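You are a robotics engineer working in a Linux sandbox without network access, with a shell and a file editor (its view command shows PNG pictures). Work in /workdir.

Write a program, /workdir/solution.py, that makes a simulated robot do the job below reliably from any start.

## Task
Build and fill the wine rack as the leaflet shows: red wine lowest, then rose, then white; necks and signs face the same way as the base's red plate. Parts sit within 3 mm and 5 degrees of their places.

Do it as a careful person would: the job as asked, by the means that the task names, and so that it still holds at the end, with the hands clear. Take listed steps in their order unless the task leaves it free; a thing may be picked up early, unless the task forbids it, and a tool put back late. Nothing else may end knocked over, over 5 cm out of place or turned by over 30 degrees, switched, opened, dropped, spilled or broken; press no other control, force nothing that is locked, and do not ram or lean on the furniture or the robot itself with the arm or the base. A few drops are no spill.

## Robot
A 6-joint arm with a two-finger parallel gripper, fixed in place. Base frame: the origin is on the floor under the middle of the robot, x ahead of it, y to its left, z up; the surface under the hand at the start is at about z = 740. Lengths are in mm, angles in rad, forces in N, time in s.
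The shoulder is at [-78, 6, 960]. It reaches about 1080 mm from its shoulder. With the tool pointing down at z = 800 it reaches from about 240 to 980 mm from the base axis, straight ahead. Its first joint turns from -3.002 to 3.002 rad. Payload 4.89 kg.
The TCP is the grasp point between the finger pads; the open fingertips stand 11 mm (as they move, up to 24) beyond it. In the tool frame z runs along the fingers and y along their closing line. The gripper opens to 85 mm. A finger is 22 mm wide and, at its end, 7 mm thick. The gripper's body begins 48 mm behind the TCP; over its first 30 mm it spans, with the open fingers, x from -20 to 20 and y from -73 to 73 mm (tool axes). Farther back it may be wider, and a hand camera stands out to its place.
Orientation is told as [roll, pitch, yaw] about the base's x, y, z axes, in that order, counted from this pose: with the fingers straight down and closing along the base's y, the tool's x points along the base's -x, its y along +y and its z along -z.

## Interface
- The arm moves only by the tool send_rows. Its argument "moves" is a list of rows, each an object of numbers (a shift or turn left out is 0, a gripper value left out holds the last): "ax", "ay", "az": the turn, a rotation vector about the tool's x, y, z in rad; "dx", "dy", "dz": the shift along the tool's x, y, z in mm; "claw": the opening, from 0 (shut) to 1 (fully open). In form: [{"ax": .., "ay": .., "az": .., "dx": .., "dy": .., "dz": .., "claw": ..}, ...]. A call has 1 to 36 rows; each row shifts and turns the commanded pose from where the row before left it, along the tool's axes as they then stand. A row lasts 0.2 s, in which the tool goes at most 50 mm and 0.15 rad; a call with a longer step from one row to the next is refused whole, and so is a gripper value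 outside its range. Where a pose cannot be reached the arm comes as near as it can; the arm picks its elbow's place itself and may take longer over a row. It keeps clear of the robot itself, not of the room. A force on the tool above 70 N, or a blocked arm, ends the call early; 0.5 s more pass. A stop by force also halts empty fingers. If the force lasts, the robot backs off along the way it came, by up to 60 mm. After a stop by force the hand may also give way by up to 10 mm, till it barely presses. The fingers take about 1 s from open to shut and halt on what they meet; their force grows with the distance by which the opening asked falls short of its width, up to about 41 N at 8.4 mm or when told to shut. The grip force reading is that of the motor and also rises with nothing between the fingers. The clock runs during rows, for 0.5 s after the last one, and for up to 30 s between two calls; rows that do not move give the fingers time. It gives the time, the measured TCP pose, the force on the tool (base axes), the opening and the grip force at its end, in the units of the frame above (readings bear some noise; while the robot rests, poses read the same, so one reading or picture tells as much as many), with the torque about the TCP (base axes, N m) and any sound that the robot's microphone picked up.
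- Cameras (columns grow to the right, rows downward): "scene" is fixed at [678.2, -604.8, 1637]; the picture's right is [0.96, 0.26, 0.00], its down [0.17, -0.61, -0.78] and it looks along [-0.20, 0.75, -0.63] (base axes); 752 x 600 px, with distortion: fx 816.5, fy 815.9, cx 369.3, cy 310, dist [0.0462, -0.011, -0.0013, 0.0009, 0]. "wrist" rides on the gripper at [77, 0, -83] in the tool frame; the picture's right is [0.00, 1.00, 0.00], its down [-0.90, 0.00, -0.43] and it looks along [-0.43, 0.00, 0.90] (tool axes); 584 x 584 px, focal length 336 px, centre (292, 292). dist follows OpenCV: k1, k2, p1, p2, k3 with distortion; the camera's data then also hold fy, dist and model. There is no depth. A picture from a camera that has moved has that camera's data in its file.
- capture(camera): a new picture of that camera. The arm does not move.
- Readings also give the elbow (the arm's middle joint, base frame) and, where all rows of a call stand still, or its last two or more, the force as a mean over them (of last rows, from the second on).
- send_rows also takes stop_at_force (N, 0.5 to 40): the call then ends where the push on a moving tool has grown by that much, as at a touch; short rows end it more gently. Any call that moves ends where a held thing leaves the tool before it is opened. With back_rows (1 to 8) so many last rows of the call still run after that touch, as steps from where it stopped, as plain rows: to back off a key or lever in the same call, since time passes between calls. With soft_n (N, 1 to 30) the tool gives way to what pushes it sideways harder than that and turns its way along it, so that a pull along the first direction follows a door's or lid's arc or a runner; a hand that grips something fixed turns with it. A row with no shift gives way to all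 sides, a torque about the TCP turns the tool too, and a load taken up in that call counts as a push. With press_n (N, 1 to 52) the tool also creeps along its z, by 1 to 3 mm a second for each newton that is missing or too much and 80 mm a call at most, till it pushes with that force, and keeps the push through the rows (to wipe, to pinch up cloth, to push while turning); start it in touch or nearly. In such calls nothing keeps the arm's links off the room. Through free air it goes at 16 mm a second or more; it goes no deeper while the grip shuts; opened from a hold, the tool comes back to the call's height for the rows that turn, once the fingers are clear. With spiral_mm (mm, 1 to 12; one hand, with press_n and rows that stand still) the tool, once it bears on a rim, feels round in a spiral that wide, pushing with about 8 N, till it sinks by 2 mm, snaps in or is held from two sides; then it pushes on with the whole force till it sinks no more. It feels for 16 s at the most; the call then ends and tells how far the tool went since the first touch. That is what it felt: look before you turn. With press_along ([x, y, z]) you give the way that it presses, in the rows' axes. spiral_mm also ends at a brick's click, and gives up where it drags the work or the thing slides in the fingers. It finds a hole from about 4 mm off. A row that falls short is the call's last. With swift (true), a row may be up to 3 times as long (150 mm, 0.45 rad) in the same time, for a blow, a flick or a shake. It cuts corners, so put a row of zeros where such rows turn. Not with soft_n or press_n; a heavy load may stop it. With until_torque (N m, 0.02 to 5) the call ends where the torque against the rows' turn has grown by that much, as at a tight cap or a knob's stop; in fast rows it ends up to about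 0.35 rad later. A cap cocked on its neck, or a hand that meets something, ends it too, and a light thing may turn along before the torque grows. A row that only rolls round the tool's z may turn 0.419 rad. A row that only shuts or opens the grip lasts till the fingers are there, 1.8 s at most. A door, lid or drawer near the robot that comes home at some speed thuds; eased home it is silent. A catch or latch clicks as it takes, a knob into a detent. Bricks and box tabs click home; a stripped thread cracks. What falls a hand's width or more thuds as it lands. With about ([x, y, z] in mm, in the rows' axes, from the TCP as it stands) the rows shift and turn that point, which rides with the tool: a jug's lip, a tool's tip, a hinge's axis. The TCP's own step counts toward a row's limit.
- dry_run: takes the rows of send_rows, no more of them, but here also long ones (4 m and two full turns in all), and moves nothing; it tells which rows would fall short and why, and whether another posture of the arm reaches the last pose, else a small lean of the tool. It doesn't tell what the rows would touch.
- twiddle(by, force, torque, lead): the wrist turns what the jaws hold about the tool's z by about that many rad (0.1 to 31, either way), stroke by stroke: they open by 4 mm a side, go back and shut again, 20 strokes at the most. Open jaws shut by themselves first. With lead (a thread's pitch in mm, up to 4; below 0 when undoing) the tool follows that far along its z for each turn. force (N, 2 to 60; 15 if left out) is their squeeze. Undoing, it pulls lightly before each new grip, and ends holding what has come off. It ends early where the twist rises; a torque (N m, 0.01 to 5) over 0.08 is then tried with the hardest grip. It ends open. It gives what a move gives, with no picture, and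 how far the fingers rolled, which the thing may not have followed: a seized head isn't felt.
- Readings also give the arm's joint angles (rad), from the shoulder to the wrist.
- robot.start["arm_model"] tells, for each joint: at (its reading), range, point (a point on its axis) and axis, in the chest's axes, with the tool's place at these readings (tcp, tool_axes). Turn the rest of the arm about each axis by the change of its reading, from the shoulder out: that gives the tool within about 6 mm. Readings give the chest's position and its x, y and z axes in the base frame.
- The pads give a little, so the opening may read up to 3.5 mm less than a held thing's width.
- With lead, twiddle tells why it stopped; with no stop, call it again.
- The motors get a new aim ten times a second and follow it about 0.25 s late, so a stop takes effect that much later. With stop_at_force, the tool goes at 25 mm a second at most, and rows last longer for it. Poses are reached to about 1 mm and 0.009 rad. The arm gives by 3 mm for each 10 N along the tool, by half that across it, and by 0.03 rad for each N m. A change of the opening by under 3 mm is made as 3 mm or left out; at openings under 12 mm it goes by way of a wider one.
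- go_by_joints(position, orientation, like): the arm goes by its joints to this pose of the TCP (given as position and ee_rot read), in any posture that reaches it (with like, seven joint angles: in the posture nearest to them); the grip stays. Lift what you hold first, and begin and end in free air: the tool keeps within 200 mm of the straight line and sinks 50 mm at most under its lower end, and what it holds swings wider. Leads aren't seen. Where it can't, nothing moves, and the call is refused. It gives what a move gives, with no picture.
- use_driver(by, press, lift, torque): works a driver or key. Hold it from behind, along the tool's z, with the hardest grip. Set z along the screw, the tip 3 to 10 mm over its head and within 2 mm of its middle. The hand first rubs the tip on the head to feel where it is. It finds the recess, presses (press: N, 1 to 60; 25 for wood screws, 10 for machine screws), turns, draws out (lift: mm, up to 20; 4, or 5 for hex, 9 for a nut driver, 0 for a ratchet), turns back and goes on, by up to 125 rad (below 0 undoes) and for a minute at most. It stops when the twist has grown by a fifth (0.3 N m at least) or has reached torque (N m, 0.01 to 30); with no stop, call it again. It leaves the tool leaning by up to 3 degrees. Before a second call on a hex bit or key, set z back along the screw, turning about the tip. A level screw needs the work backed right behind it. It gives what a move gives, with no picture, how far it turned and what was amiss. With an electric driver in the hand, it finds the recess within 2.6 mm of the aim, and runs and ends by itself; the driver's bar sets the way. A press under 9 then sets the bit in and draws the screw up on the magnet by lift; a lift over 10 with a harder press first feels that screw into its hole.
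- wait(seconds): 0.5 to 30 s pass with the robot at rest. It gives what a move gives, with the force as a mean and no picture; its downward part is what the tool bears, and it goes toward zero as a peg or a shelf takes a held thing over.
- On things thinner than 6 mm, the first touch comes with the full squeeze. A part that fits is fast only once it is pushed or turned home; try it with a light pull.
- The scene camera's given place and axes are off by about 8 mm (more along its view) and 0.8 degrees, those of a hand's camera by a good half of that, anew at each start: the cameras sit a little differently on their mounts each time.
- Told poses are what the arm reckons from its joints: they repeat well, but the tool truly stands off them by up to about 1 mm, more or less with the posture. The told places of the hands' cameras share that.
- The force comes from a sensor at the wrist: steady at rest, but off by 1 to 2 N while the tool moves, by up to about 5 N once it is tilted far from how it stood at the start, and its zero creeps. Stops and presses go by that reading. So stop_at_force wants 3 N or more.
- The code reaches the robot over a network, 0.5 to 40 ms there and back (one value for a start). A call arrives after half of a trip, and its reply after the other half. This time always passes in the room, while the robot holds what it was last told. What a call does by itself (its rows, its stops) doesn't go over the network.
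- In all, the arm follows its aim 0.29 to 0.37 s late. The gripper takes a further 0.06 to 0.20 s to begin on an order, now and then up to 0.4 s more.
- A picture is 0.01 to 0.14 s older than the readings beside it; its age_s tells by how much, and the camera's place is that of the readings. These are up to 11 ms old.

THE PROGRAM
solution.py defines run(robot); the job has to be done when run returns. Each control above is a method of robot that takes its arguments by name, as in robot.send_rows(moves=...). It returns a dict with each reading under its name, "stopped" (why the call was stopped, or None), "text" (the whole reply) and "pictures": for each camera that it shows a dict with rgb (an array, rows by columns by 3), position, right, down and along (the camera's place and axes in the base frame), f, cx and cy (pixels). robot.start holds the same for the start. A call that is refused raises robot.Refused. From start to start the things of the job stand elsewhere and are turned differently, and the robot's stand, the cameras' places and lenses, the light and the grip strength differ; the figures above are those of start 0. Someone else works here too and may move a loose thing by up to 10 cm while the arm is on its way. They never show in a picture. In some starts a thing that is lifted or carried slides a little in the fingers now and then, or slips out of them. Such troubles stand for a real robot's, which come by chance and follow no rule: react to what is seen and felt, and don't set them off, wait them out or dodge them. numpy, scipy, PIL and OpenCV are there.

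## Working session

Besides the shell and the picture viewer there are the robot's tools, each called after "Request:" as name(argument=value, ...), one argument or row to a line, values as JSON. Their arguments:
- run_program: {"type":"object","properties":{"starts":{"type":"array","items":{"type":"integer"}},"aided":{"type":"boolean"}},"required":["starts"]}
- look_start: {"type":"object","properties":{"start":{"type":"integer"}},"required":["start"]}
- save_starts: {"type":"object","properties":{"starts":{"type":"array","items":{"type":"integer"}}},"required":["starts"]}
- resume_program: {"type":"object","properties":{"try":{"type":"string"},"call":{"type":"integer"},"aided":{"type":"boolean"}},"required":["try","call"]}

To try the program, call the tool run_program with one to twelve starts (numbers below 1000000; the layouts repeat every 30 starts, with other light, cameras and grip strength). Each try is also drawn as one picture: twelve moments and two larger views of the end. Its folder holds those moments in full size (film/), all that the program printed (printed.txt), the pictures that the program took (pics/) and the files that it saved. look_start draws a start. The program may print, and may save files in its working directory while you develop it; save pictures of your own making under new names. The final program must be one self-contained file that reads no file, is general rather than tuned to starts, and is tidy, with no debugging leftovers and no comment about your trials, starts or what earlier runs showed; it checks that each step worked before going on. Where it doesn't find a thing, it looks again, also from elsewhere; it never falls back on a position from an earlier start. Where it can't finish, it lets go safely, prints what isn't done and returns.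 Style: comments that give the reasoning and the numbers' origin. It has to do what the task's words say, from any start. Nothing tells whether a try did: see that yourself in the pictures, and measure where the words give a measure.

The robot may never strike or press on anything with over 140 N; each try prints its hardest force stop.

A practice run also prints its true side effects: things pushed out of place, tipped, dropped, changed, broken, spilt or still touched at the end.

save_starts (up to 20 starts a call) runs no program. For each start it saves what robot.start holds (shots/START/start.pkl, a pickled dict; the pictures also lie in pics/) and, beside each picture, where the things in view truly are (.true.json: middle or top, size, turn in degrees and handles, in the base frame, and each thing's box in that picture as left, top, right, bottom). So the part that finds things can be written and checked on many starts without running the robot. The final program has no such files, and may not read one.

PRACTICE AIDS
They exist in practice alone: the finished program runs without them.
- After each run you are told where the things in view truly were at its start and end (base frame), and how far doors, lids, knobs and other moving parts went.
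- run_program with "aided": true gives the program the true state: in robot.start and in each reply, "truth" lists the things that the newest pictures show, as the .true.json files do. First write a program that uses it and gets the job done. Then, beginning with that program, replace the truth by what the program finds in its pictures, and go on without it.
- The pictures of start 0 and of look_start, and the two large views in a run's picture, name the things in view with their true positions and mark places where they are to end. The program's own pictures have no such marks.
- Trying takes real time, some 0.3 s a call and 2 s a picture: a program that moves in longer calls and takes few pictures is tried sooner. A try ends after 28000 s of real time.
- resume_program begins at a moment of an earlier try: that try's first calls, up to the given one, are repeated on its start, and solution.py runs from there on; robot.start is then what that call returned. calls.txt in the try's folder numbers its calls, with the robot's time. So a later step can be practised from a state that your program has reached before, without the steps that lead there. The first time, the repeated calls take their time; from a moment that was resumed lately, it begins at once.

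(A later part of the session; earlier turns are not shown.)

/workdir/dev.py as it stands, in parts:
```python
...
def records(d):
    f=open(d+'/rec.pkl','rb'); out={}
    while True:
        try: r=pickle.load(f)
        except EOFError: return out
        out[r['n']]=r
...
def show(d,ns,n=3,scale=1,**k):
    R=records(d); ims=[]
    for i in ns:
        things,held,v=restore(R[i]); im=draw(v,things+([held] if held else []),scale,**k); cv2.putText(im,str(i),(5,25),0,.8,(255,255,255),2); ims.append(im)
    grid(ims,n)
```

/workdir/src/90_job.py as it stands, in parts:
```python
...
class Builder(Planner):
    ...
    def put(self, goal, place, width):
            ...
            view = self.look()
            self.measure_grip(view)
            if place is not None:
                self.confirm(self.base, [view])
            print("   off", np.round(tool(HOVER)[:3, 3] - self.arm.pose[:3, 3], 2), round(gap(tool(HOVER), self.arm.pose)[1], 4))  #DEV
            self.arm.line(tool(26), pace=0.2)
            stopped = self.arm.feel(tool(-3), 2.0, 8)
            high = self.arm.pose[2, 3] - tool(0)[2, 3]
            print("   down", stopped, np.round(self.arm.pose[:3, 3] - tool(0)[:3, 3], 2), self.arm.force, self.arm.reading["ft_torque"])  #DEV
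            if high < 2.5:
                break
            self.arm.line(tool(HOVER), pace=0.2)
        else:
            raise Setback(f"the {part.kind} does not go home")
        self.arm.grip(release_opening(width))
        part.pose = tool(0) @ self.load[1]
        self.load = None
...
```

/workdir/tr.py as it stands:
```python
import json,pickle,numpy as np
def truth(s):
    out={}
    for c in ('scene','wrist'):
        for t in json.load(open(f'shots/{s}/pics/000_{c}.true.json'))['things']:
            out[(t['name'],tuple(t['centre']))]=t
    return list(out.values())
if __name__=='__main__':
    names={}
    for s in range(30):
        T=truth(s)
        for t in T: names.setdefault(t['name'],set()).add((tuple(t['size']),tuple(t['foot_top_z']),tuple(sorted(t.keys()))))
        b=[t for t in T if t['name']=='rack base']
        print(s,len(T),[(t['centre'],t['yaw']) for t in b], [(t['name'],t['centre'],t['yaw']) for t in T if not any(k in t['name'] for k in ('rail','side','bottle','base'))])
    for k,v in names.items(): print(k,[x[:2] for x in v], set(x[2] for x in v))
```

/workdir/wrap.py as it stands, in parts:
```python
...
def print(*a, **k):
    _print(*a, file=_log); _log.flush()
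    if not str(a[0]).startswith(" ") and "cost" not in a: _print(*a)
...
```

View /workdir/runs/011_start31/film.png

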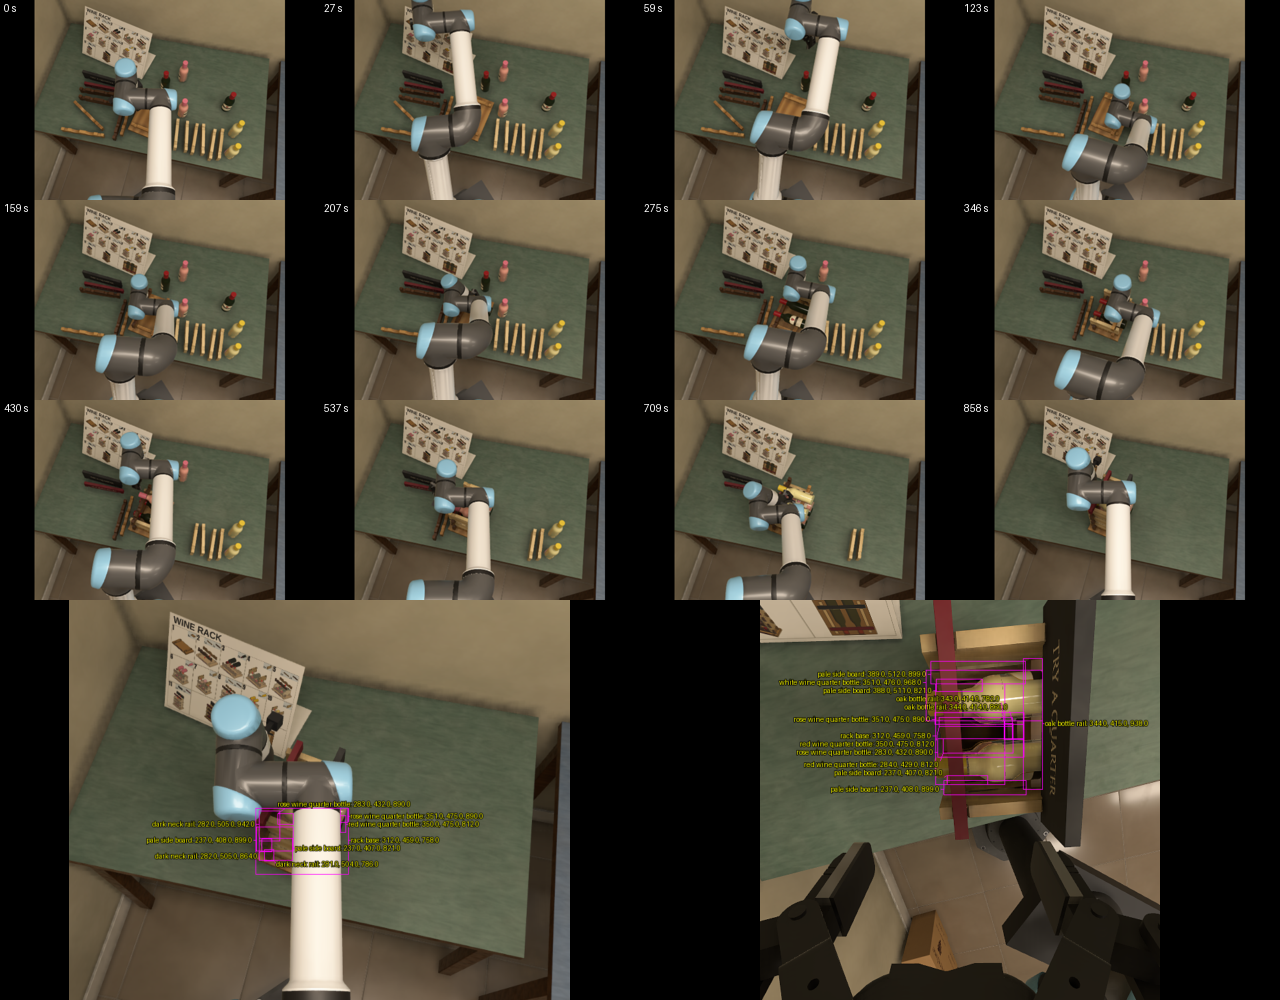

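```bash
cd /workdir; grep -v '^  # [0-9]*$' runs/011_start31/log.txt | cut -c1-220 | head -130
```

```text
   marks red sign None 3.113737106323242
   marks base 0.04923403263092041 1.479806900024414
   marks black sign None 3.37860369682312
 == 0 oak rail True t 70 cost 2.0 0.0
   locate oak rail 1 0.82 108.0 [0.584 0.   ]
   inspect [('leafle', 0.15, 45.0), ('oak ra', 0.69, 26.0)]
   locate oak rail 1 0.82 387.0 [0.192 0.   ]
   gripped None 16.0 31.9 [-0.1  0.2  0.3] [0.386 0.006]
   lifted 16.0 [ 0.2  0.7 -1.8] [-0.1, 0.06, -0.01]
   in hand 0.82 218 [ 0.12 -0.11  0.35] [-0.    -0.006 -0.   ]
   locate base 1 0.63 254.0 [0.464 0.001]
   off [1.15 1.22 2.35] 0.0063
   down None [ 0.25  0.68 -0.15] [-0.9 -0.8  5.5] [-0.22, 0.33, 0.01]
   locate base 2 0.9 676.0 [0.343 0.002]
   locate oak rail 1 0.83 188.0 [0.288 0.014]
   sits True [ 0.07  0.03 -0.21] [0.003 0.013 0.001]
 == 1 dark rail True t 135 cost 2.0 0.0
   locate dark rail 1 0.87 190.0 [0.261 0.   ]
   inspect [('leafle', 0.15, 64.0)]
   locate dark rail 1 0.86 469.0 [0.141 0.   ]
   gripped None 16.0 32.1 [-0.2  0.5  0.7] [0.142 0.011]
   lifted 16.0 [-0.1  0.4 -1.3] [-0.06, 0.0, -0.02]
   in hand 0.96 228 [-0.18 -0.11 -0.1 ] [ 0.    -0.01   0.002]
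   locate base 2 0.76 364.0 [0.523 0.001]
   off [-0.11 -0.28  0.5 ] 0.0153
  # 78 stopped: stopped in row 15: the force on the tool changed by as much as was asked; the commanded pose now lies on the row's line, as far along as the tool got
   down stopped in row 15: the force on the tool changed by as much as was asked; the commanded pose now lies on the row's line, as far along as the tool got [-0.29  0.08  0.  ] [-0.6 -0.4  0.5] [0.09, -0.1, -0.02]
   locate base 3 0.81 824.0 [0.19 0.  ]
   locate dark rail 1 0.91 205.0 [0.397 0.011]
   sits True [ 0.22 -0.11 -0.08] [-0.01   0.001  0.004]
 == 2 red wine True t 171 cost 2.82 0.4
   locate red wine 1 0.73 58.0 [0.337 0.015]
   inspect [('white ', 0.66, 67.0)]
   locate red wine 1 0.69 204.0 [0.355 0.02 ]
   gripped None 51.7 30.8 [ 2.1 -3.1 -1.3] [1.102 0.008]
   lifted 51.7 [ 1.7 -4.  -5. ] [0.06, 0.09, -0.14]
   in hand 0.93 110 [-0.24 -0.16  0.93] [-0.    -0.003  0.001]
   locate base 3 0.77 312.0 [0.586 0.002]
   off [-1.01  1.15  2.16] 0.0025
   down None [ 0.61 -0.25 -1.36] [ 0.  -1.5 -1. ] [0.17, 0.12, -0.02]
   locate base 4 0.81 834.0 [0.248 0.003]
   locate red wine 1 0.78 118.0 [2.158 0.006]
   sits True [-0.73  0.33 -1.4 ] [-0.006 -0.    -0.   ]
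 == 3 red wine True t 213 cost 3.72 0.4
   locate red wine 1 0.71 60.0 [0.543 0.001]
   inspect [('leafle', 0.5, 99.0), ('base', 0.58, 152.0), ('red wi', 0.6, 81.0)]
   locate red wine 1 0.71 207.0 [0.191 0.024]
   gripped None 51.7 31.3 [ 1.2 -1.6 -2.8] [0.631 0.003]
   lifted 51.7 [ 1.1 -1.4 -6.8] [-0.25, -0.16, 0.02]
   in hand 0.89 110 [-0.67 -0.33 -2.21] [ 0.001 -0.007 -0.001]
   locate base 4 0.88 282.0 [0.567 0.   ]
   off [ 0.49 -0.6  -1.3 ] 0.0087
  # 112 stopped: stopped in row 15: the force on the tool changed by as much as was asked; the commanded pose now lies on the row's line, as far along as the tool got
   down stopped in row 15: the force on the tool changed by as much as was asked; the commanded pose now lies on the row's line, as far along as the tool got [-0.09  1.    1.3 ] [-0.1 -0.2 -4.3] [-0.01, 0.05, -0.01]
   locate base 5 0.78 741.0 [0.582 0.001]
   locate red wine 1 0.81 116.0 [4.872 0.021]
   sits True [ 0.11  1.1  -2.83] [-0.02   0.001 -0.006]
 == 4 side board True t 254 cost 2.0 0.0
   locate side board 1 1.0 64.0 [0.209 0.001]
   inspect [('rose w', 0.53, 26.0), ('red wi', 0.66, 54.0), ('red wi', 0.43, 78.0)]
   locate side board 1 0.93 236.0 [0.277 0.001]
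   gripped None 16.0 31.5 [0.  0.1 0. ] [1.017 0.004]
   lifted 16.0 [ 0.1  0.3 -1.9] [-0.04, 0.03, -0.01]
   in hand 0.95 164 [ 0.21 -0.23  0.69] [-0.     0.006 -0.   ]
   locate base 5 0.79 388.0 [0.083 0.002]
   off [ 0.17 -0.94  1.89] 0.0113
   down None [0.23 0.04 0.31] [-1.4 -0.7  3.8] [-0.05, 0.0, 0.0]
   locate base 6 0.79 708.0 [0.284 0.   ]
   locate side board 1 0.95 138.0 [0.481 0.005]
   sits True [-0.05  0.2   0.44] [-0.    -0.    -0.005]
 == 5 side board True t 287 cost 2.66 0.0
   locate side board 1 0.87 61.0 [0.435 0.   ]
   inspect [('white ', 0.51, 26.0), ('white ', 0.55, 22.0), ('red wi', 0.47, 45.0), ('red wi', 0.4, 70.0)]
   locate side board 1 0.93 232.0 [0.243 0.   ]
   gripped None 16.0 31.4 [-0.7  0.6  0.2] [0.705 0.005]
   lifted 16.0 [-0.4  0.5 -1.9] [-0.05, -0.05, -0.02]
   in hand 0.99 167 [ 0.27 -0.22  1.47] [-0.     0.013 -0.001]
   locate base 6 0.81 396.0 [0.519 0.004]
   off [1.32 0.41 2.47] 0.0088
  # 144 stopped: stopped in row 15: the force on the tool changed by as much as was asked; the commanded pose now lies on the row's line, as far along as the tool got
   down stopped in row 15: the force on the tool changed by as much as was asked; the commanded pose now lies on the row's line, as far along as the tool got [ 0.28 -0.11 -0.77] [-0.5  0.3  0.4] [-0.07, -0.06, -0.01]
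   locate base 7 0.77 774.0 [0.342 0.003]
   locate side board 1 0.87 150.0 [0.22  0.003]
   sits True [0.02 0.08 0.16] [ 0.001 -0.002  0.002]
 == 6 oak rail True t 321 cost 2.0 0.0
   locate oak rail 1 0.78 130.0 [0.233 0.001]
   inspect []
   locate oak rail 1 0.83 407.0 [0.232 0.001]
   gripped None 16.0 32.2 [-0.4 -0.2  1.6] [0.479 0.007]
   lifted 16.0 [ 0.   0.5 -1.7] [-0.07, 0.01, -0.03]
   in hand 0.92 215 [ 0.41 -0.05  0.03] [-0.    -0.021 -0.003]
   locate base 7 0.76 642.0 [0.661 0.003]
   off [0.06 0.8  2.12] 0.0209
  # 160 stopped: stopped in row 15: the force on the tool changed by as much as was asked; the commanded pose now lies on the row's line, as far along as the tool got
   down stopped in row 15: the force on the tool changed by as much as was asked; the commanded pose now lies on the row's line, as far along as the tool got [ 0.14  0.3  -0.32] [-0.7 -0.1  0.5] [-0.01, -0.05, 0.03]
   locate base 8 0.75 875.0 [0.294 0.001]
   locate oak rail 1 0.83 188.0 [0.263 0.015]
   sits True [ 0.26 -0.13 -0.13] [-0.005  0.014  0.001]
 == 7 dark rail True t 357 cost 2.39 0.0
   locate dark rail 1 0.94 196.0 [0.336 0.   ]
   inspect [('leafle', 0.21, 73.0)]
   locate dark rail 1 0.9 471.0 [0.237 0.001]
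   gripped None 16.0 31.7 [-0.2  0.3 -0.2] [0.509 0.009]
   lifted 16.0 [-0.1  0.  -1.8] [0.0, 0.02, 0.0]
   in hand 0.97 226 [ 0.06 -0.3   0.09] [-0.001 -0.013  0.001]
   locate base 8 0.77 592.0 [0.303 0.001]
   off [0.72 0.97 2.18] 0.0178
   down None [0.18 0.33 0.22] [-1.6 -1.   4.6] [0.01, -0.21, 0.0]
   locate base 9 0.8 931.0 [0.164 0.   ]
   locate dark rail 1 0.89 212.0 [0.502 0.002]
   sits True [-0.44 -0.17 -0.06] [-0.002  0.001 -0.   ]
 == 8 rose wine True t 392 cost 2.82 0.4
   locate rose wine 1 0.83 58.0 [0.56  0.003]
   inspect [('rose w', 0.67, 69.0), ('leafle', 0.66, 45.0), ('base', 0.35, 125.0), ('oak ra', 0.64, 22.0), ('red wi', 0.46, 59.0), ('red wi', 0.35, 39.0), ('oak ra', 0.52, 233.0), ('dark r', 0.67, 112.0)]
   locate rose wine 1 0.64 207.0 [0.309 0.014]
   gripped None 51.7 31.1 [1.  0.4 1.8] [0.619 0.006]
   lifted 51.7 [ 0.1  1.  -2.4] [-0.1, -0.1, 0.16]
   in hand 0.88 108 [-2.09 -0.04 -1.58] [ 0.     0.011 -0.001]
   locate base 9 0.78 348.0 [0.791 0.001]
   off [ 0.97 -1.21 -0.06] 0.0096
  # 192 stopped: stopped in row 15: the force on the tool changed by as much as was asked; the commanded pose now lies on the row's line, as far along as the tool got
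   down stopped in row 15: the force on the tool changed by as much as was asked; the commanded pose now lies on the row's line, as far along as the tool got [-0.47  0.41  0.76] [ 0.3 -0.4 -4.3] [0.0, 0.03, 0.0]
   locate base 10 0.84 868.0 [0.323 0.   ]
   locate rose wine 1 0.74 118.0 [3.632 0.014]
   sits True [-0.31  1.12 -2.14] [-0.014  0.    -0.   ]
 == 9 rose wine True t 430 cost 3.64 0.4
   locate rose wine 1 0.66 62.0 [0.282 0.028]
   inspect [('rose w', 0.66, 62.0), ('base', 0.32, 158.0)]
   locate rose wine 1 0.61 207.0 [0.352 0.004]
   gripped None 51.7 31.0 [0.7 1.2 1. ] [0.631 0.005]
```

```bash
cd /workdir && sed -i 's/print("   down", stopped,/print("   down", bool(stopped),/' src/90_job.py; f(){ grep -v '^  # [0-9]*$' $1/log.txt | sed 's/stopped in row \([0-9]*\): the force on the tool changed.*tool got/F\1/' | grep -v '^  # .*stopped: F' | cut -c1-200; }; f runs/011_start31 | grep -E '==|hand|down|sits' | tail -44; echo; f runs/011_start30 | tail -60
```

```text
   sits True [-0.31 -1.94 -1.95] [-0.024 -0.001 -0.001]
 == 10 side board True t 466 cost 2.65 0.0
   in hand 0.99 181 [ 0.71 -0.37  0.92] [-0.     0.023 -0.   ]
   down F15 [0.01 0.77 1.67] [-0.2  0.6  0.2] [0.01, 0.01, 0.02]
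   sits True [-0.03  0.03  0.08] [ 0.005 -0.003 -0.003]
 == 11 side board True t 498 cost 2.0 0.0
   in hand 0.97 163 [ 0.35 -0.26  0.33] [-0.     0.012 -0.   ]
   down None [-0.14  0.28 -0.63] [ 0.  -1.4  3. ] [0.05, 0.04, 0.02]
   sits True [-0.03 -0.2   0.48] [ 0.004 -0.003  0.003]
 == 12 dark rail False t 532 cost 6.66 2.5
   in hand 0.92 229 [ 0.02 -0.2   0.24] [-0.001 -0.007 -0.   ]
   down F15 [-0.6  -0.06  0.06] [-0.4  0.1  2.1] [-0.12, 0.19, -0.01]
 == 12 oak rail True t 568 cost 12.37 7.84
   in hand 0.97 215 [-0.29 -0.12 -0.31] [-0.    -0.02  -0.002]
   down F15 [ 0.4  0.4 -0.1] [-1.1 -0.6  0.1] [0.02, -0.06, 0.02]
   sits True [-0.22 -0.05 -0.35] [-0.002  0.014 -0.001]
 == 13 dark rail True t 599 cost 2.0 0.0
   in hand 0.97 229 [ 0.12 -0.31 -0.09] [-0.    -0.003  0.002]
   down None [ 0.1   0.1  -0.01] [-0.9 -1.4  3.9] [0.13, -0.22, -0.03]
   sits True [ 0.1  -0.04  0.06] [-0.005  0.     0.004]
 == 14 white wine True t 630 cost 2.82 0.4
   in hand 0.92 110 [-1.31 -0.44 -0.13] [ 0.    -0.009 -0.   ]
   down None [ 0.02 -0.22 -0.34] [ 0.7 -2.2  1.6] [0.32, 0.19, 0.19]
   sits True [-0.71  0.98 -2.14] [-0.022 -0.001  0.007]
 == 15 white wine True t 671 cost 3.64 0.4
   in hand 0.93 110 [-1.34  0.3  -0.95] [-0.     0.002  0.   ]
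   down F15 [ 0.38  0.14 -0.2 ] [-0.5 -0.5 -4.1] [-0.01, 0.01, -0.04]
   sits True [-0.38  1.63 -2.15] [-0.026  0.     0.001]
 == 16 side board True t 715 cost 3.15 0.0
   in hand 0.93 166 [ 1.24 -0.32  0.3 ] [-0.001  0.017 -0.   ]
   down None [ 0.71 -0.7  -0.61] [-1.1  0.3  2.7] [0.26, 0.23, 0.06]
   sits True [-0.19  0.57  0.  ] [ 0.005 -0.002 -0.001]
 == 17 side board True t 747 cost 2.0 0.0
   in hand 0.95 165 [ 0.29 -0.01  1.13] [0.    0.004 0.001]
   down None [-0.22  0.19 -0.33] [-0.6 -1.4  4.5] [0.05, 0.02, 0.03]
   sits True [ 0.15 -0.17 -0.12] [-0.001 -0.005 -0.001]
 == 18 black sign True t 781 cost 2.0 0.0
   in hand 1.0 65 [-0.24 -0.17  0.58] [-0. -0.  0.]
   down None [ 0.41  0.27 -0.79] [-0.6 -0.9  4.4] [-0.01, -0.01, 0.03]
   sits True [-0.7   0.02 -1.15] [-0.    -0.001  0.   ]
 == 19 red sign True t 818 cost 2.65 0.0
   in hand 1.0 65 [-0.2  -0.18 -0.03] [-0.     0.006 -0.   ]
   down None [-0.58  0.29 -0.49] [-0.4 -0.7  3.7] [0.07, 0.01, 0.01]
   sits True [ 0.32 -0.28 -1.  ] [ 0.001 -0.003 -0.002]

   locate oak rail 1 0.82 892.0 [0.362 0.   ]
   locate oak rail 1 0.84 817.0 [0.449 0.001]
   locate base 1 0.81 2106.0 [0.072 0.001]
   locate oak rail 1 0.79 830.0 [0.313 0.   ]
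   locate dark rail 1 0.9 1058.0 [0.287 0.   ]
   locate dark rail 1 0.89 1099.0 [0.377 0.001]
   locate black sign 1 0.92 1044.0 [0.215 0.   ]
   locate dark rail 1 0.9 1016.0 [0.351 0.002]
   locate red wine 1 0.6 424.0 [0.417 0.02 ]
   locate white wine 1 0.7 326.0 [0.332 0.001]
   locate rose wine 1 0.67 320.0 [0.387 0.045]
   locate base 1 0.75 341.0 [1.28  0.001]
   marks base None None
   locate base 1 0.59 817.0 [0.478 0.   ]
   marks base None 2.129091501235962
 == 0 oak rail True t 200 cost 2.0 0.0
   locate oak rail 1 0.76 120.0 [0.236 0.002]
   inspect [('base', 0.35, 154.0), ('black ', 0.51, 45.0)]
   locate oak rail 1 0.8 401.0 [0.331 0.002]
   gripped None 16.0 31.1 [-0.5  0.3  2.2] [0.534 0.009]
   lifted 16.0 [-0.5  1.1 -1.6] [-0.11, -0.11, 0.0]
   in hand 0.62 194 [-0.07 -0.05  0.39] [-0.    -0.008 -0.001]
   locate base 1 0.79 169.0 [0.69  0.002]
   off [ 0.92  1.77 -0.81] 0.0154
   down F15 [-0.52 -0.17  2.81] [-0.2  0.4 -1. ] [-0.16, 0.09, 0.03]
   in hand 0.72 208 [-0.37 -0.01  0.3 ] [-0.    -0.017 -0.001]
   locate base 1 0.87 261.0 [0.608 0.003]
   off [-0.92 -1.05 -0.31] 0.0133
   down None [-0.48 -0.05 -0.99] [ 0.2 -0.9  3.9] [0.27, -0.17, -0.03]
   locate base 2 0.81 617.0 [0.22  0.001]
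   locate oak rail 1 0.82 189.0 [0.623 0.014]
   sits True [ 0.72 -0.02 -0.4 ] [ 0.003  0.013 -0.001]
 == 1 dark rail True t 242 cost 2.12 0.0
   locate dark rail 1 0.89 193.0 [0.448 0.001]
   inspect [('leafle', 0.14, 76.0), ('oak ra', 0.6, 173.0), ('base', 0.0, 11.0)]
   locate dark rail 1 0.92 475.0 [0.367 0.001]
   gripped None 16.0 30.7 [-0.1  0.4  0.6] [0.285 0.008]
   lifted 16.0 [ 0.1  0.3 -1.4] [-0.02, 0.01, -0.01]
   in hand 0.93 196 [ 0.39 -0.09  0.83] [-0.001 -0.002  0.001]
   locate base 2 0.51 410.0 [0.367 0.002]
the base is not where it was
CRASH try: _run(_R(robot))
         ~~~~^^^^^^^^^^^
  File "solution.py", line 1792, in run
    builder.build()
    ~~~~~~~~~~~~~^^
  File "solution.py", line 1776, in build
    self.advance(steps[done:])
    ~~~~~~~~~~~~^^^^^^^^^^^^^^
  File "solution.py", line 1765, in advance
    self.put(move.goal, move.place, move.grasp.width)
    ~~~~~~~~^^^^^^^^^^^^^^^^^^^^^^^^^^^^^^^^^^^^^^^^^
  File "solution.py", line 1717, in put
    self.confirm(self.base, [view])
    ~~~~~~~~~~~~^^^^^^^^^^^^^^^^^^^
  File "solution.py", line 1255, in confirm
    raise Setback(f"the {thing.kind} is not where it was", thing.middle)
<run_path>.Setback: ('the base is not where it was', array([352.416, 520.881, 758.   ]))

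real s 215 cpu 35
```

```bash
cd /workdir && f(){ grep -v '^  # [0-9]*$' $1/log.txt | sed 's/stopped in row \([0-9]*\): the force on the tool changed.*tool got/F\1/' | grep -v '^  # .*stopped: F' | cut -c1-200; }; f runs/011_start34 | grep -E '==|hand|down|sits|grip|lift|way|stopped' ; tail -5 runs/011_start34/calls.txt | cut -c1-300
```

```text
 == 0 oak rail True t 80 cost 3.33 0.0
   gripped None 16.1 27.1 [-0.5  0.1 -1. ] [0.791 0.007]
   lifted 16.1 [ 0.2 -1.  -1.6] [0.13, 0.03, -0.02]
   in hand 0.86 205 [-0.29 -0.16  7.7 ] [-0.    -0.011 -0.001]
   down F15 [-0.29  0.49  0.2 ] [-0.5 -1.2 -0.4] [0.06, -0.21, 0.01]
   sits True [0.19 0.22 0.49] [-0.001  0.016 -0.002]
 == 1 dark rail True t 119 cost 2.0 0.0
   gripped None 16.1 26.6 [-0.5 -1.  -0.4] [0.657 0.005]
   lifted 16.1 [-0.2 -0.4 -2.2] [0.04, -0.04, 0.0]
   in hand 0.95 210 [-0.03 -0.18 -1.83] [-0.    -0.017 -0.001]
   down F15 [ 0.09 -0.02  1.03] [ 0.4 -0.7 -0.3] [0.11, 0.05, 0.03]
   sits True [0.39 0.04 0.38] [ 0.002  0.001 -0.   ]
 == 2 red wine True t 160 cost 9.72 2
   gripped None 51.6 26.7 [ 2.2  0.4 -3.4] [0.265 0.006]
   lifted 51.6 [ 2.5  0.2 -7.2] [0.11, -0.08, 0.14]
   in hand 0.84 104 [-1.63  0.31 -1.46] [ 0.001  0.008 -0.001]
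   down None [-0.7  -0.1   0.51] [ 3.5 -0.2  0.2] [0.22, -0.22, 0.23]
   sits True [-0.64  1.7  -3.06] [-0.009  0.001  0.001]
 == 3 red wine True t 205 cost 8.28 0.4
no way to the red wine
 == 3 red wine True t 213 cost 8.28 0.4
   gripped None 51.6 26.6 [ 3.7  0.3 -4. ] [0.547 0.008]
   lifted 51.6 [ 2.9  0.1 -7.3] [0.23, -0.2, 0.33]
   in hand 0.88 108 [-1.98 -0.09 -1.09] [ 0.001  0.017 -0.001]
   down F15 [-0.12  0.37  1.12] [ 1.3 -0.3 -3.6] [0.08, 0.04, 0.09]
   sits True [ 0.28  2.22 -2.52] [-0.006 -0.    -0.007]
 == 4 side board True t 254 cost 2.0 0.0
   gripped None 16.1 26.9 [ 0.2 -0.4 -0.5] [0.496 0.005]
   lifted 16.1 [-0.4  0.1 -1.9] [-0.04, -0.07, 0.0]
   in hand 0.99 165 [-0.22 -0.3  -0.39] [-0.     0.001 -0.   ]
   down None [-0.08  0.45 -0.21] [-0.6 -1.   4. ] [-0.05, -0.06, 0.0]
   sits True [-0.04  0.14  0.33] [0.001 0.    0.001]
 == 5 side board True t 290 cost 2.0 0.0
   gripped None 16.1 27.1 [-0.4  0.2 -0.2] [0.823 0.006]
   lifted 16.1 [-0.6 -0.3 -2.3] [0.05, -0.07, 0.01]
   in hand 0.98 165 [-0.05 -0.28 -0.19] [-0.     0.006 -0.001]
   down None [ 0.25  0.26 -0.51] [-0.4 -0.4  3.7] [-0.21, 0.02, 0.02]
   sits True [-0.04 -0.08 -0.05] [-0.002 -0.001 -0.001]
 == 6 oak rail True t 323 cost 2.0 0.0
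   gripped None 16.1 26.5 [-0.8 -0.7 -0.4] [0.465 0.003]
   lifted 16.1 [-0.4 -0.2 -2.4] [0.04, -0.06, 0.01]
   in hand 0.74 195 [ 0.08 -0.06  0.33] [-0.001  0.007 -0.002]
   down None [-0.37  0.19 -0.43] [-1.4 -0.8  2.6] [-0.07, -0.2, 0.02]
   sits True [-0.01 -0.09 -0.22] [-0.006  0.014 -0.   ]
 == 7 dark rail True t 356 cost 2.56 0.0
   gripped None 16.1 27.0 [-0.8 -0.5 -0.6] [1.446 0.004]
  # 165 stopped: stopped in row 7: the held thing left the tool; the commanded pose is now the measured one
the arm was stopped: stopped in row 7: the held thing left the tool; the commanded pose is now the measured one
    raise Setback(f"the arm was stopped: {stopped}")
<run_path>.Setback: the arm was stopped: stopped in row 7: the held thing left the tool; the commanded pose is now the measured one
161 363.1 s capture
162 364.6 s send_rows
163 367.9 s send_rows
164 369.4 s send_rows
165 371.3 s send_rows
```

View /workdir/runs/011_start34/film.png

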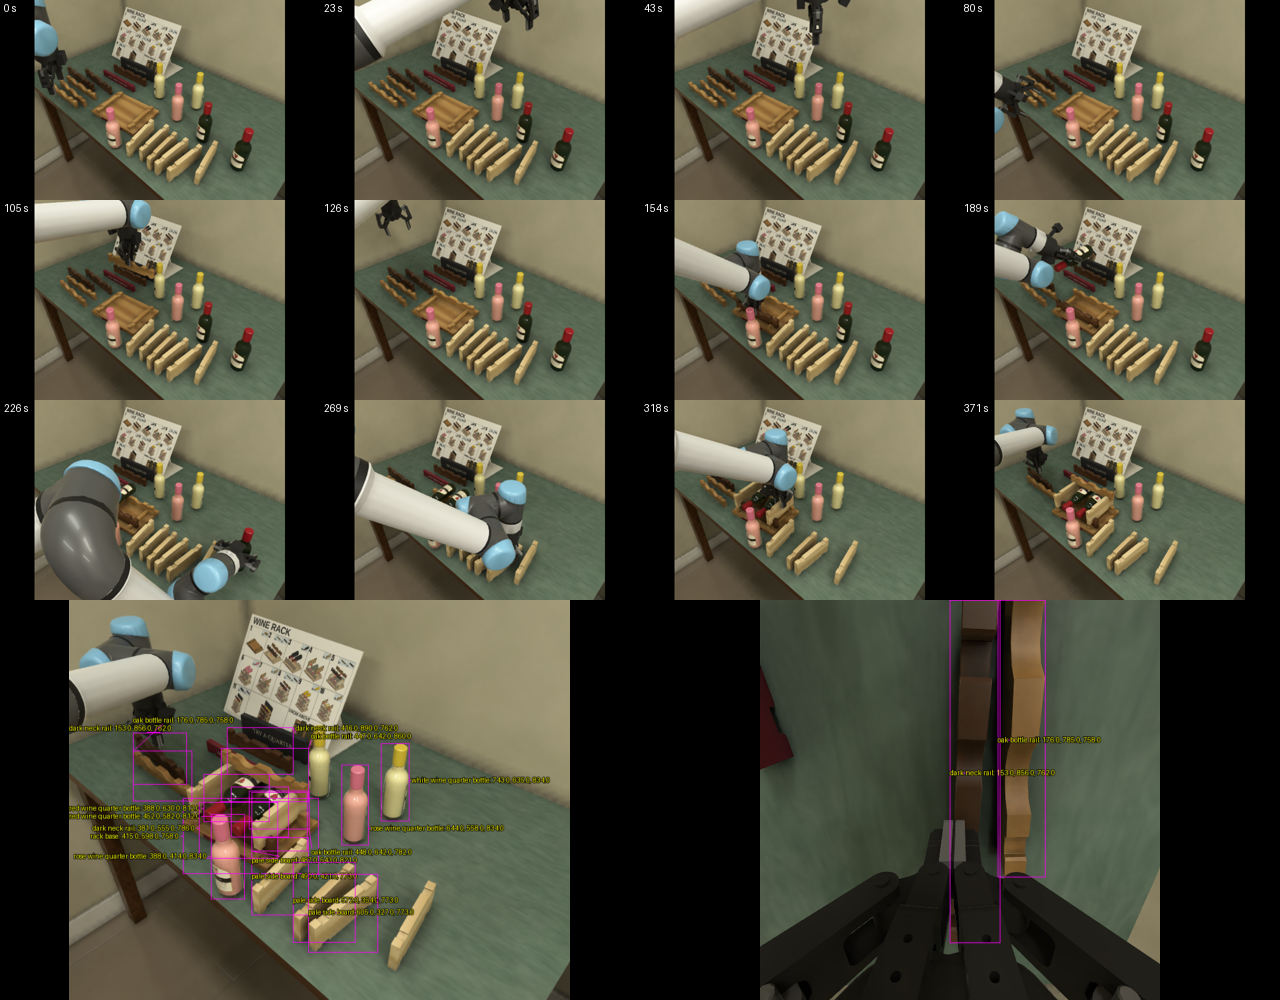

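```bash
cd /workdir && tail -30 runs/011_start30/log.txt | head -20 | cut -c1-100; head -20 runs/011_start30/log.txt | grep -v '#'; python - <<'EOF'
from dev import *
R=records('runs/011_start30'); caps=[n for n in R if R[n]['name']=='capture']; print(caps)
show('runs/011_start30',[caps[-1],caps[-3]],2,scale=2,mask=False)
EOF
```

```text
  # 130
   locate dark rail 1 0.89 193.0 [0.448 0.001]
   inspect [('leafle', 0.14, 76.0), ('oak ra', 0.6, 173.0), ('base', 0.0, 11.0)]
  # 132
   locate dark rail 1 0.92 475.0 [0.367 0.001]
   gripped None 16.0 30.7 [-0.1  0.4  0.6] [0.285 0.008]
   lifted 16.0 [ 0.1  0.3 -1.4] [-0.02, 0.01, -0.01]
  # 138
   in hand 0.93 196 [ 0.39 -0.09  0.83] [-0.001 -0.002  0.001]
   locate base 2 0.51 410.0 [0.367 0.002]
the base is not where it was
CRASH try: _run(_R(robot))
         ~~~~^^^^^^^^^^^
  File "solution.py", line 1792, in run
    builder.build()
    ~~~~~~~~~~~~~^^
  File "solution.py", line 1776, in build
    self.advance(steps[done:])
    ~~~~~~~~~~~~^^^^^^^^^^^^^^
  File "solution.py", line 1765, in advance
[2, 4, 6, 8, 10, 12, 14, 16, 18, 20, 22, 24, 26, 28, 30, 32, 34, 36, 38, 40, 42, 44, 46, 48, 50, 52, 54, 56, 58, 60, 62, 64, 66, 68, 70, 72, 74, 76, 78, 80, 82, 84, 86, 88, 90, 92, 94, 96, 98, 100, 102, 104, 106, 108, 110, 112, 118, 122, 128, 130, 132, 138]
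```

View /workdir/v/a.png

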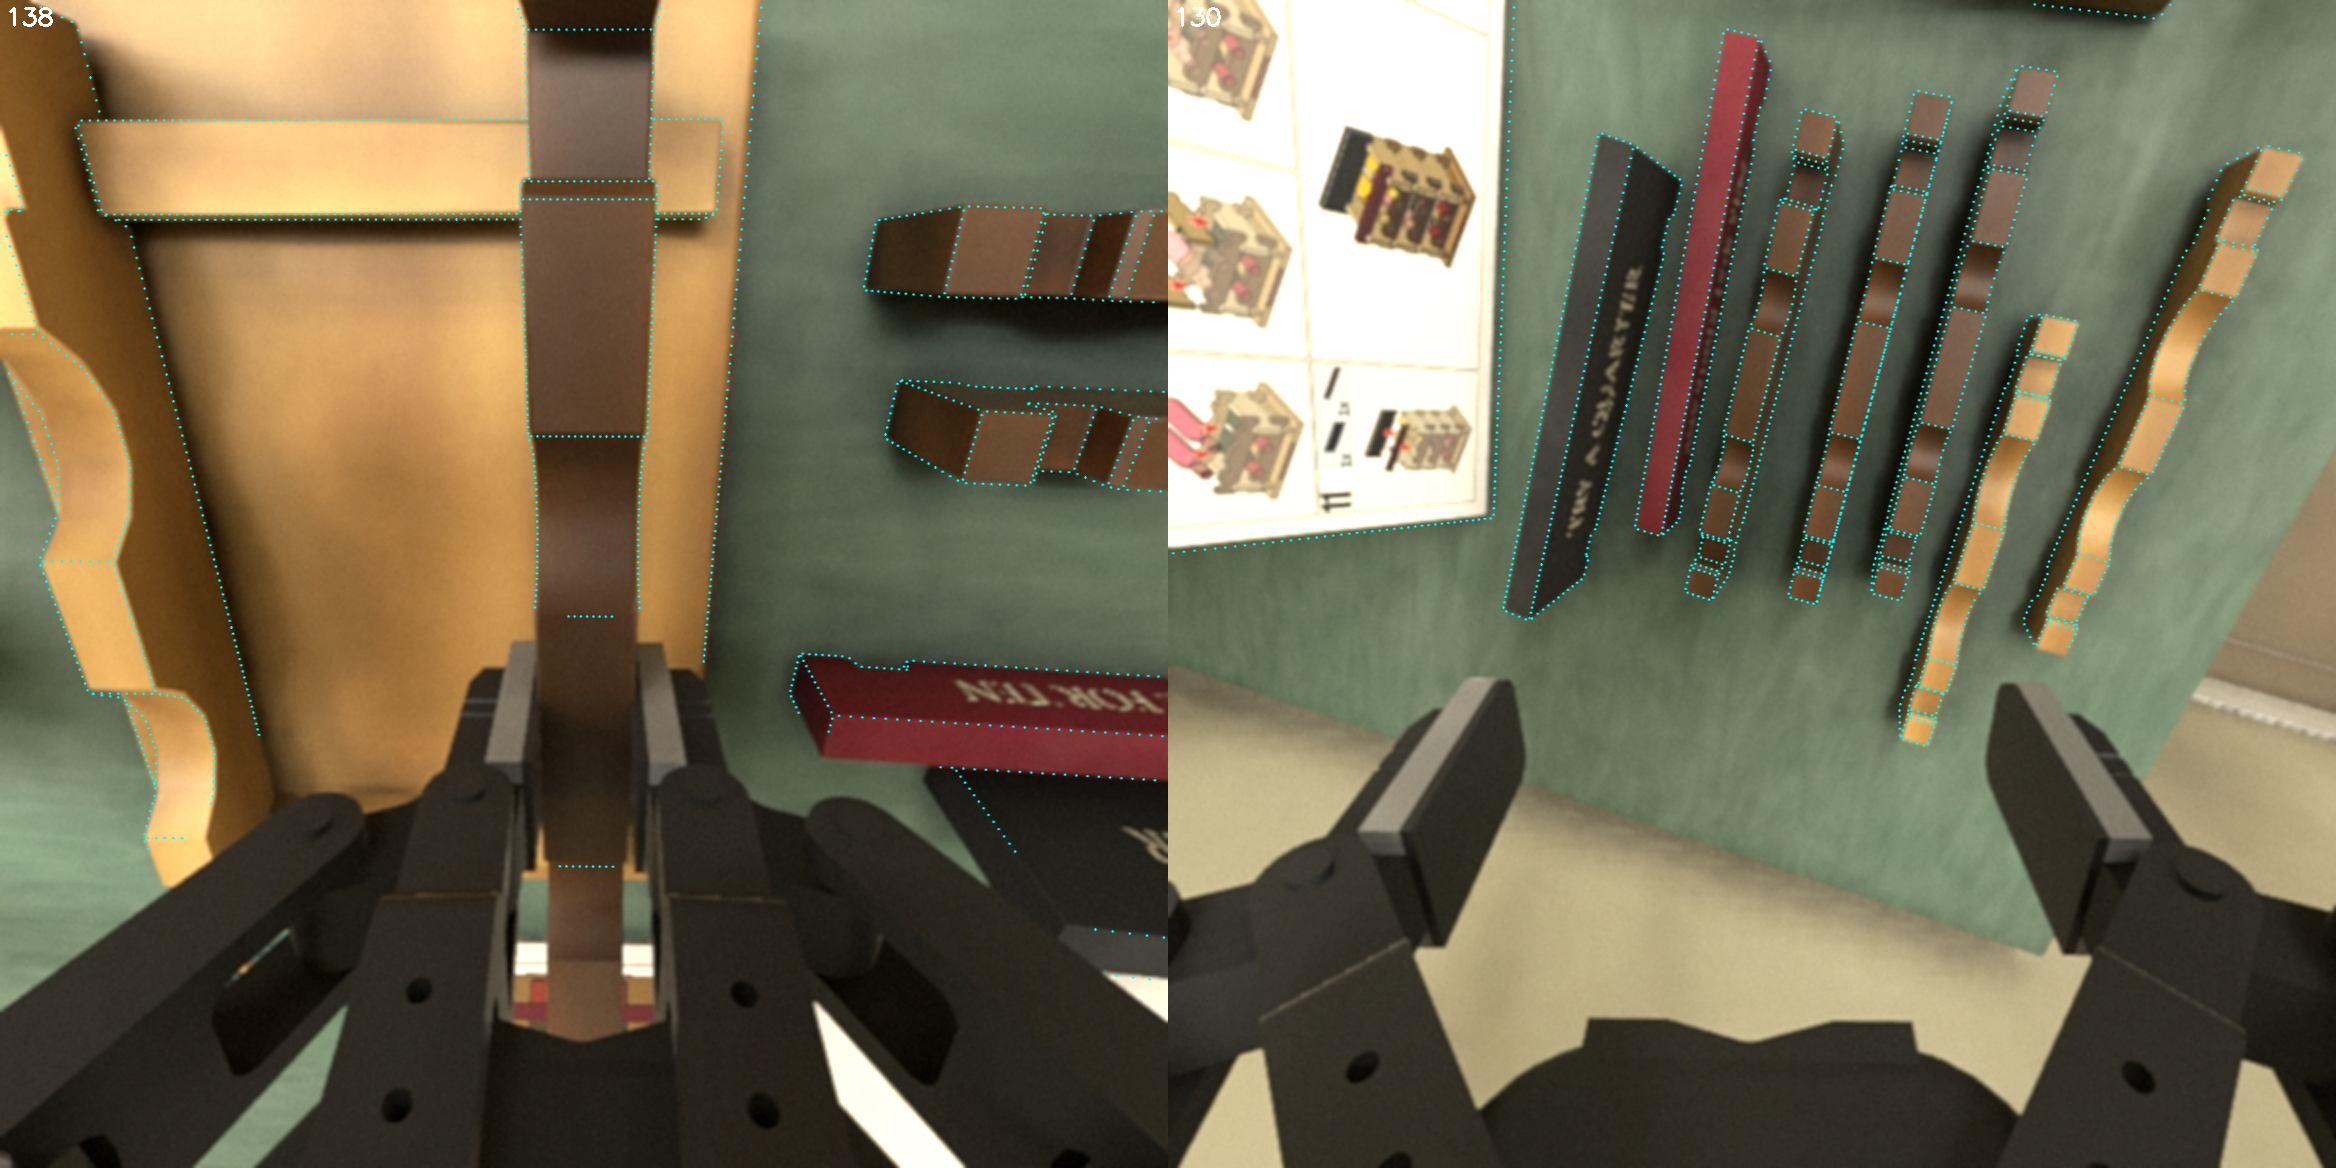

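```bash
cd /workdir && grep -v '^  #' runs/011_start30/log.txt | head -24 | cut -c1-100; cat > c1.py <<'EOF'
from dev import *
# close-ups of the oak rail, with overlay
R=records('runs/011_start31'); caps=[n for n in R if R[n]['name']=='capture']
print([(n,R[n]['state']['load'] and R[n]['state']['load'][0],len([1 for t in R[n]['state']['things'] if t[2] is not None])) for n in caps if n>50])
EOF
python c1.py
```

```text
   marks red sign None 2.0477845668792725
   marks base None None
   marks black sign None 2.1150271892547607
   locate side board 1 0.92 644.0 [0.187 0.   ]
   locate side board 1 0.9 616.0 [0.063 0.001]
   locate rose wine 1 0.68 378.0 [0.438 0.038]
   locate white wine 1 0.72 331.0 [0.433 0.012]
   locate red sign 1 0.92 926.0 [0.428 0.   ]
   locate side board 1 0.93 617.0 [0.128 0.003]
   locate side board 1 0.87 555.0 [0.106 0.003]
   locate side board 1 0.9 575.0 [0.226 0.   ]
   locate side board 1 0.92 703.0 [0.147 0.001]
   locate oak rail 1 0.82 892.0 [0.362 0.   ]
   locate oak rail 1 0.84 817.0 [0.449 0.001]
   locate base 1 0.81 2106.0 [0.072 0.001]
   locate oak rail 1 0.79 830.0 [0.313 0.   ]
   locate dark rail 1 0.9 1058.0 [0.287 0.   ]
   locate dark rail 1 0.89 1099.0 [0.377 0.001]
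   locate black sign 1 0.92 1044.0 [0.215 0.   ]
   locate dark rail 1 0.9 1016.0 [0.351 0.002]
   locate red wine 1 0.6 424.0 [0.417 0.02 ]
   locate white wine 1 0.7 326.0 [0.332 0.001]
   locate rose wine 1 0.67 320.0 [0.387 0.045]
   locate base 1 0.75 341.0 [1.28  0.001]
[(52, None, 0), (54, None, 0), (60, 'oak rail', 0), (66, None, 0), (68, None, 1), (70, None, 1), (76, 'dark rail', 1), (82, None, 1), (84, None, 2), (86, None, 2), (93, 'red wine', 2), (99, None, 2), (101, None, 3), (103, None, 3), (110, 'red wine', 3), (116, None, 3), (118, None, 4), (120, None, 4), (126, 'side board', 4), (132, None, 4), (134, None, 5), (136, None, 5), (142, 'side board', 5), (148, None, 5), (150, None, 6), (152, None, 6), (158, 'oak rail', 6), (164, None, 6), (166, None, 7), (168, None, 7), (174, 'dark rail', 7), (180, None, 7), (182, None, 8), (184, None, 8), (190, 'rose wine', 8), (196, None, 8), (198, None, 9), (200, None, 9), (206, 'rose wine', 9), (212, None, 9), (214, None, 10), (216, None, 10), (222, 'side board', 10), (228, None, 10), (230, None, 11), (232, None, 11), (238, 'side board', 11), (244, None, 11), (246, None, 12), (248, None, 12), (254, 'dark rail', 12), (260, None, 12), (262, None, 12), (264, None, 12), (270, 'oak rail', 12), (276, None, 12), (278, None, 13), (280, None, 13), (286, 'dark rail', 13), (292, None, 13), (294, None, 14), (296, None, 14), (303, 'white wine', 14), (309, None, 14), (311, None, 15), (313, None, 15), (320, 'white wine', 15), (326, None, 15), (328, None, 16), (330, None, 16), (336, 'side board', 16), (342, None, 16), (344, None, 17), (346, None, 17), (352, 'side board', 17), (358, None, 17), (360, None, 18), (362, None, 18), (368, 'black sign', 18), (374, None, 18), (376, None, 19), (378, None, 19), (385, 'red sign', 19), (391, None, 19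)]
```

```bash
cd /workdir && python - <<'EOF'
from dev import *
show('runs/011_start31',[60,86,110,116,158,320],3,scale=1.4,mask=False)
EOF
```

```text
(no output)
```

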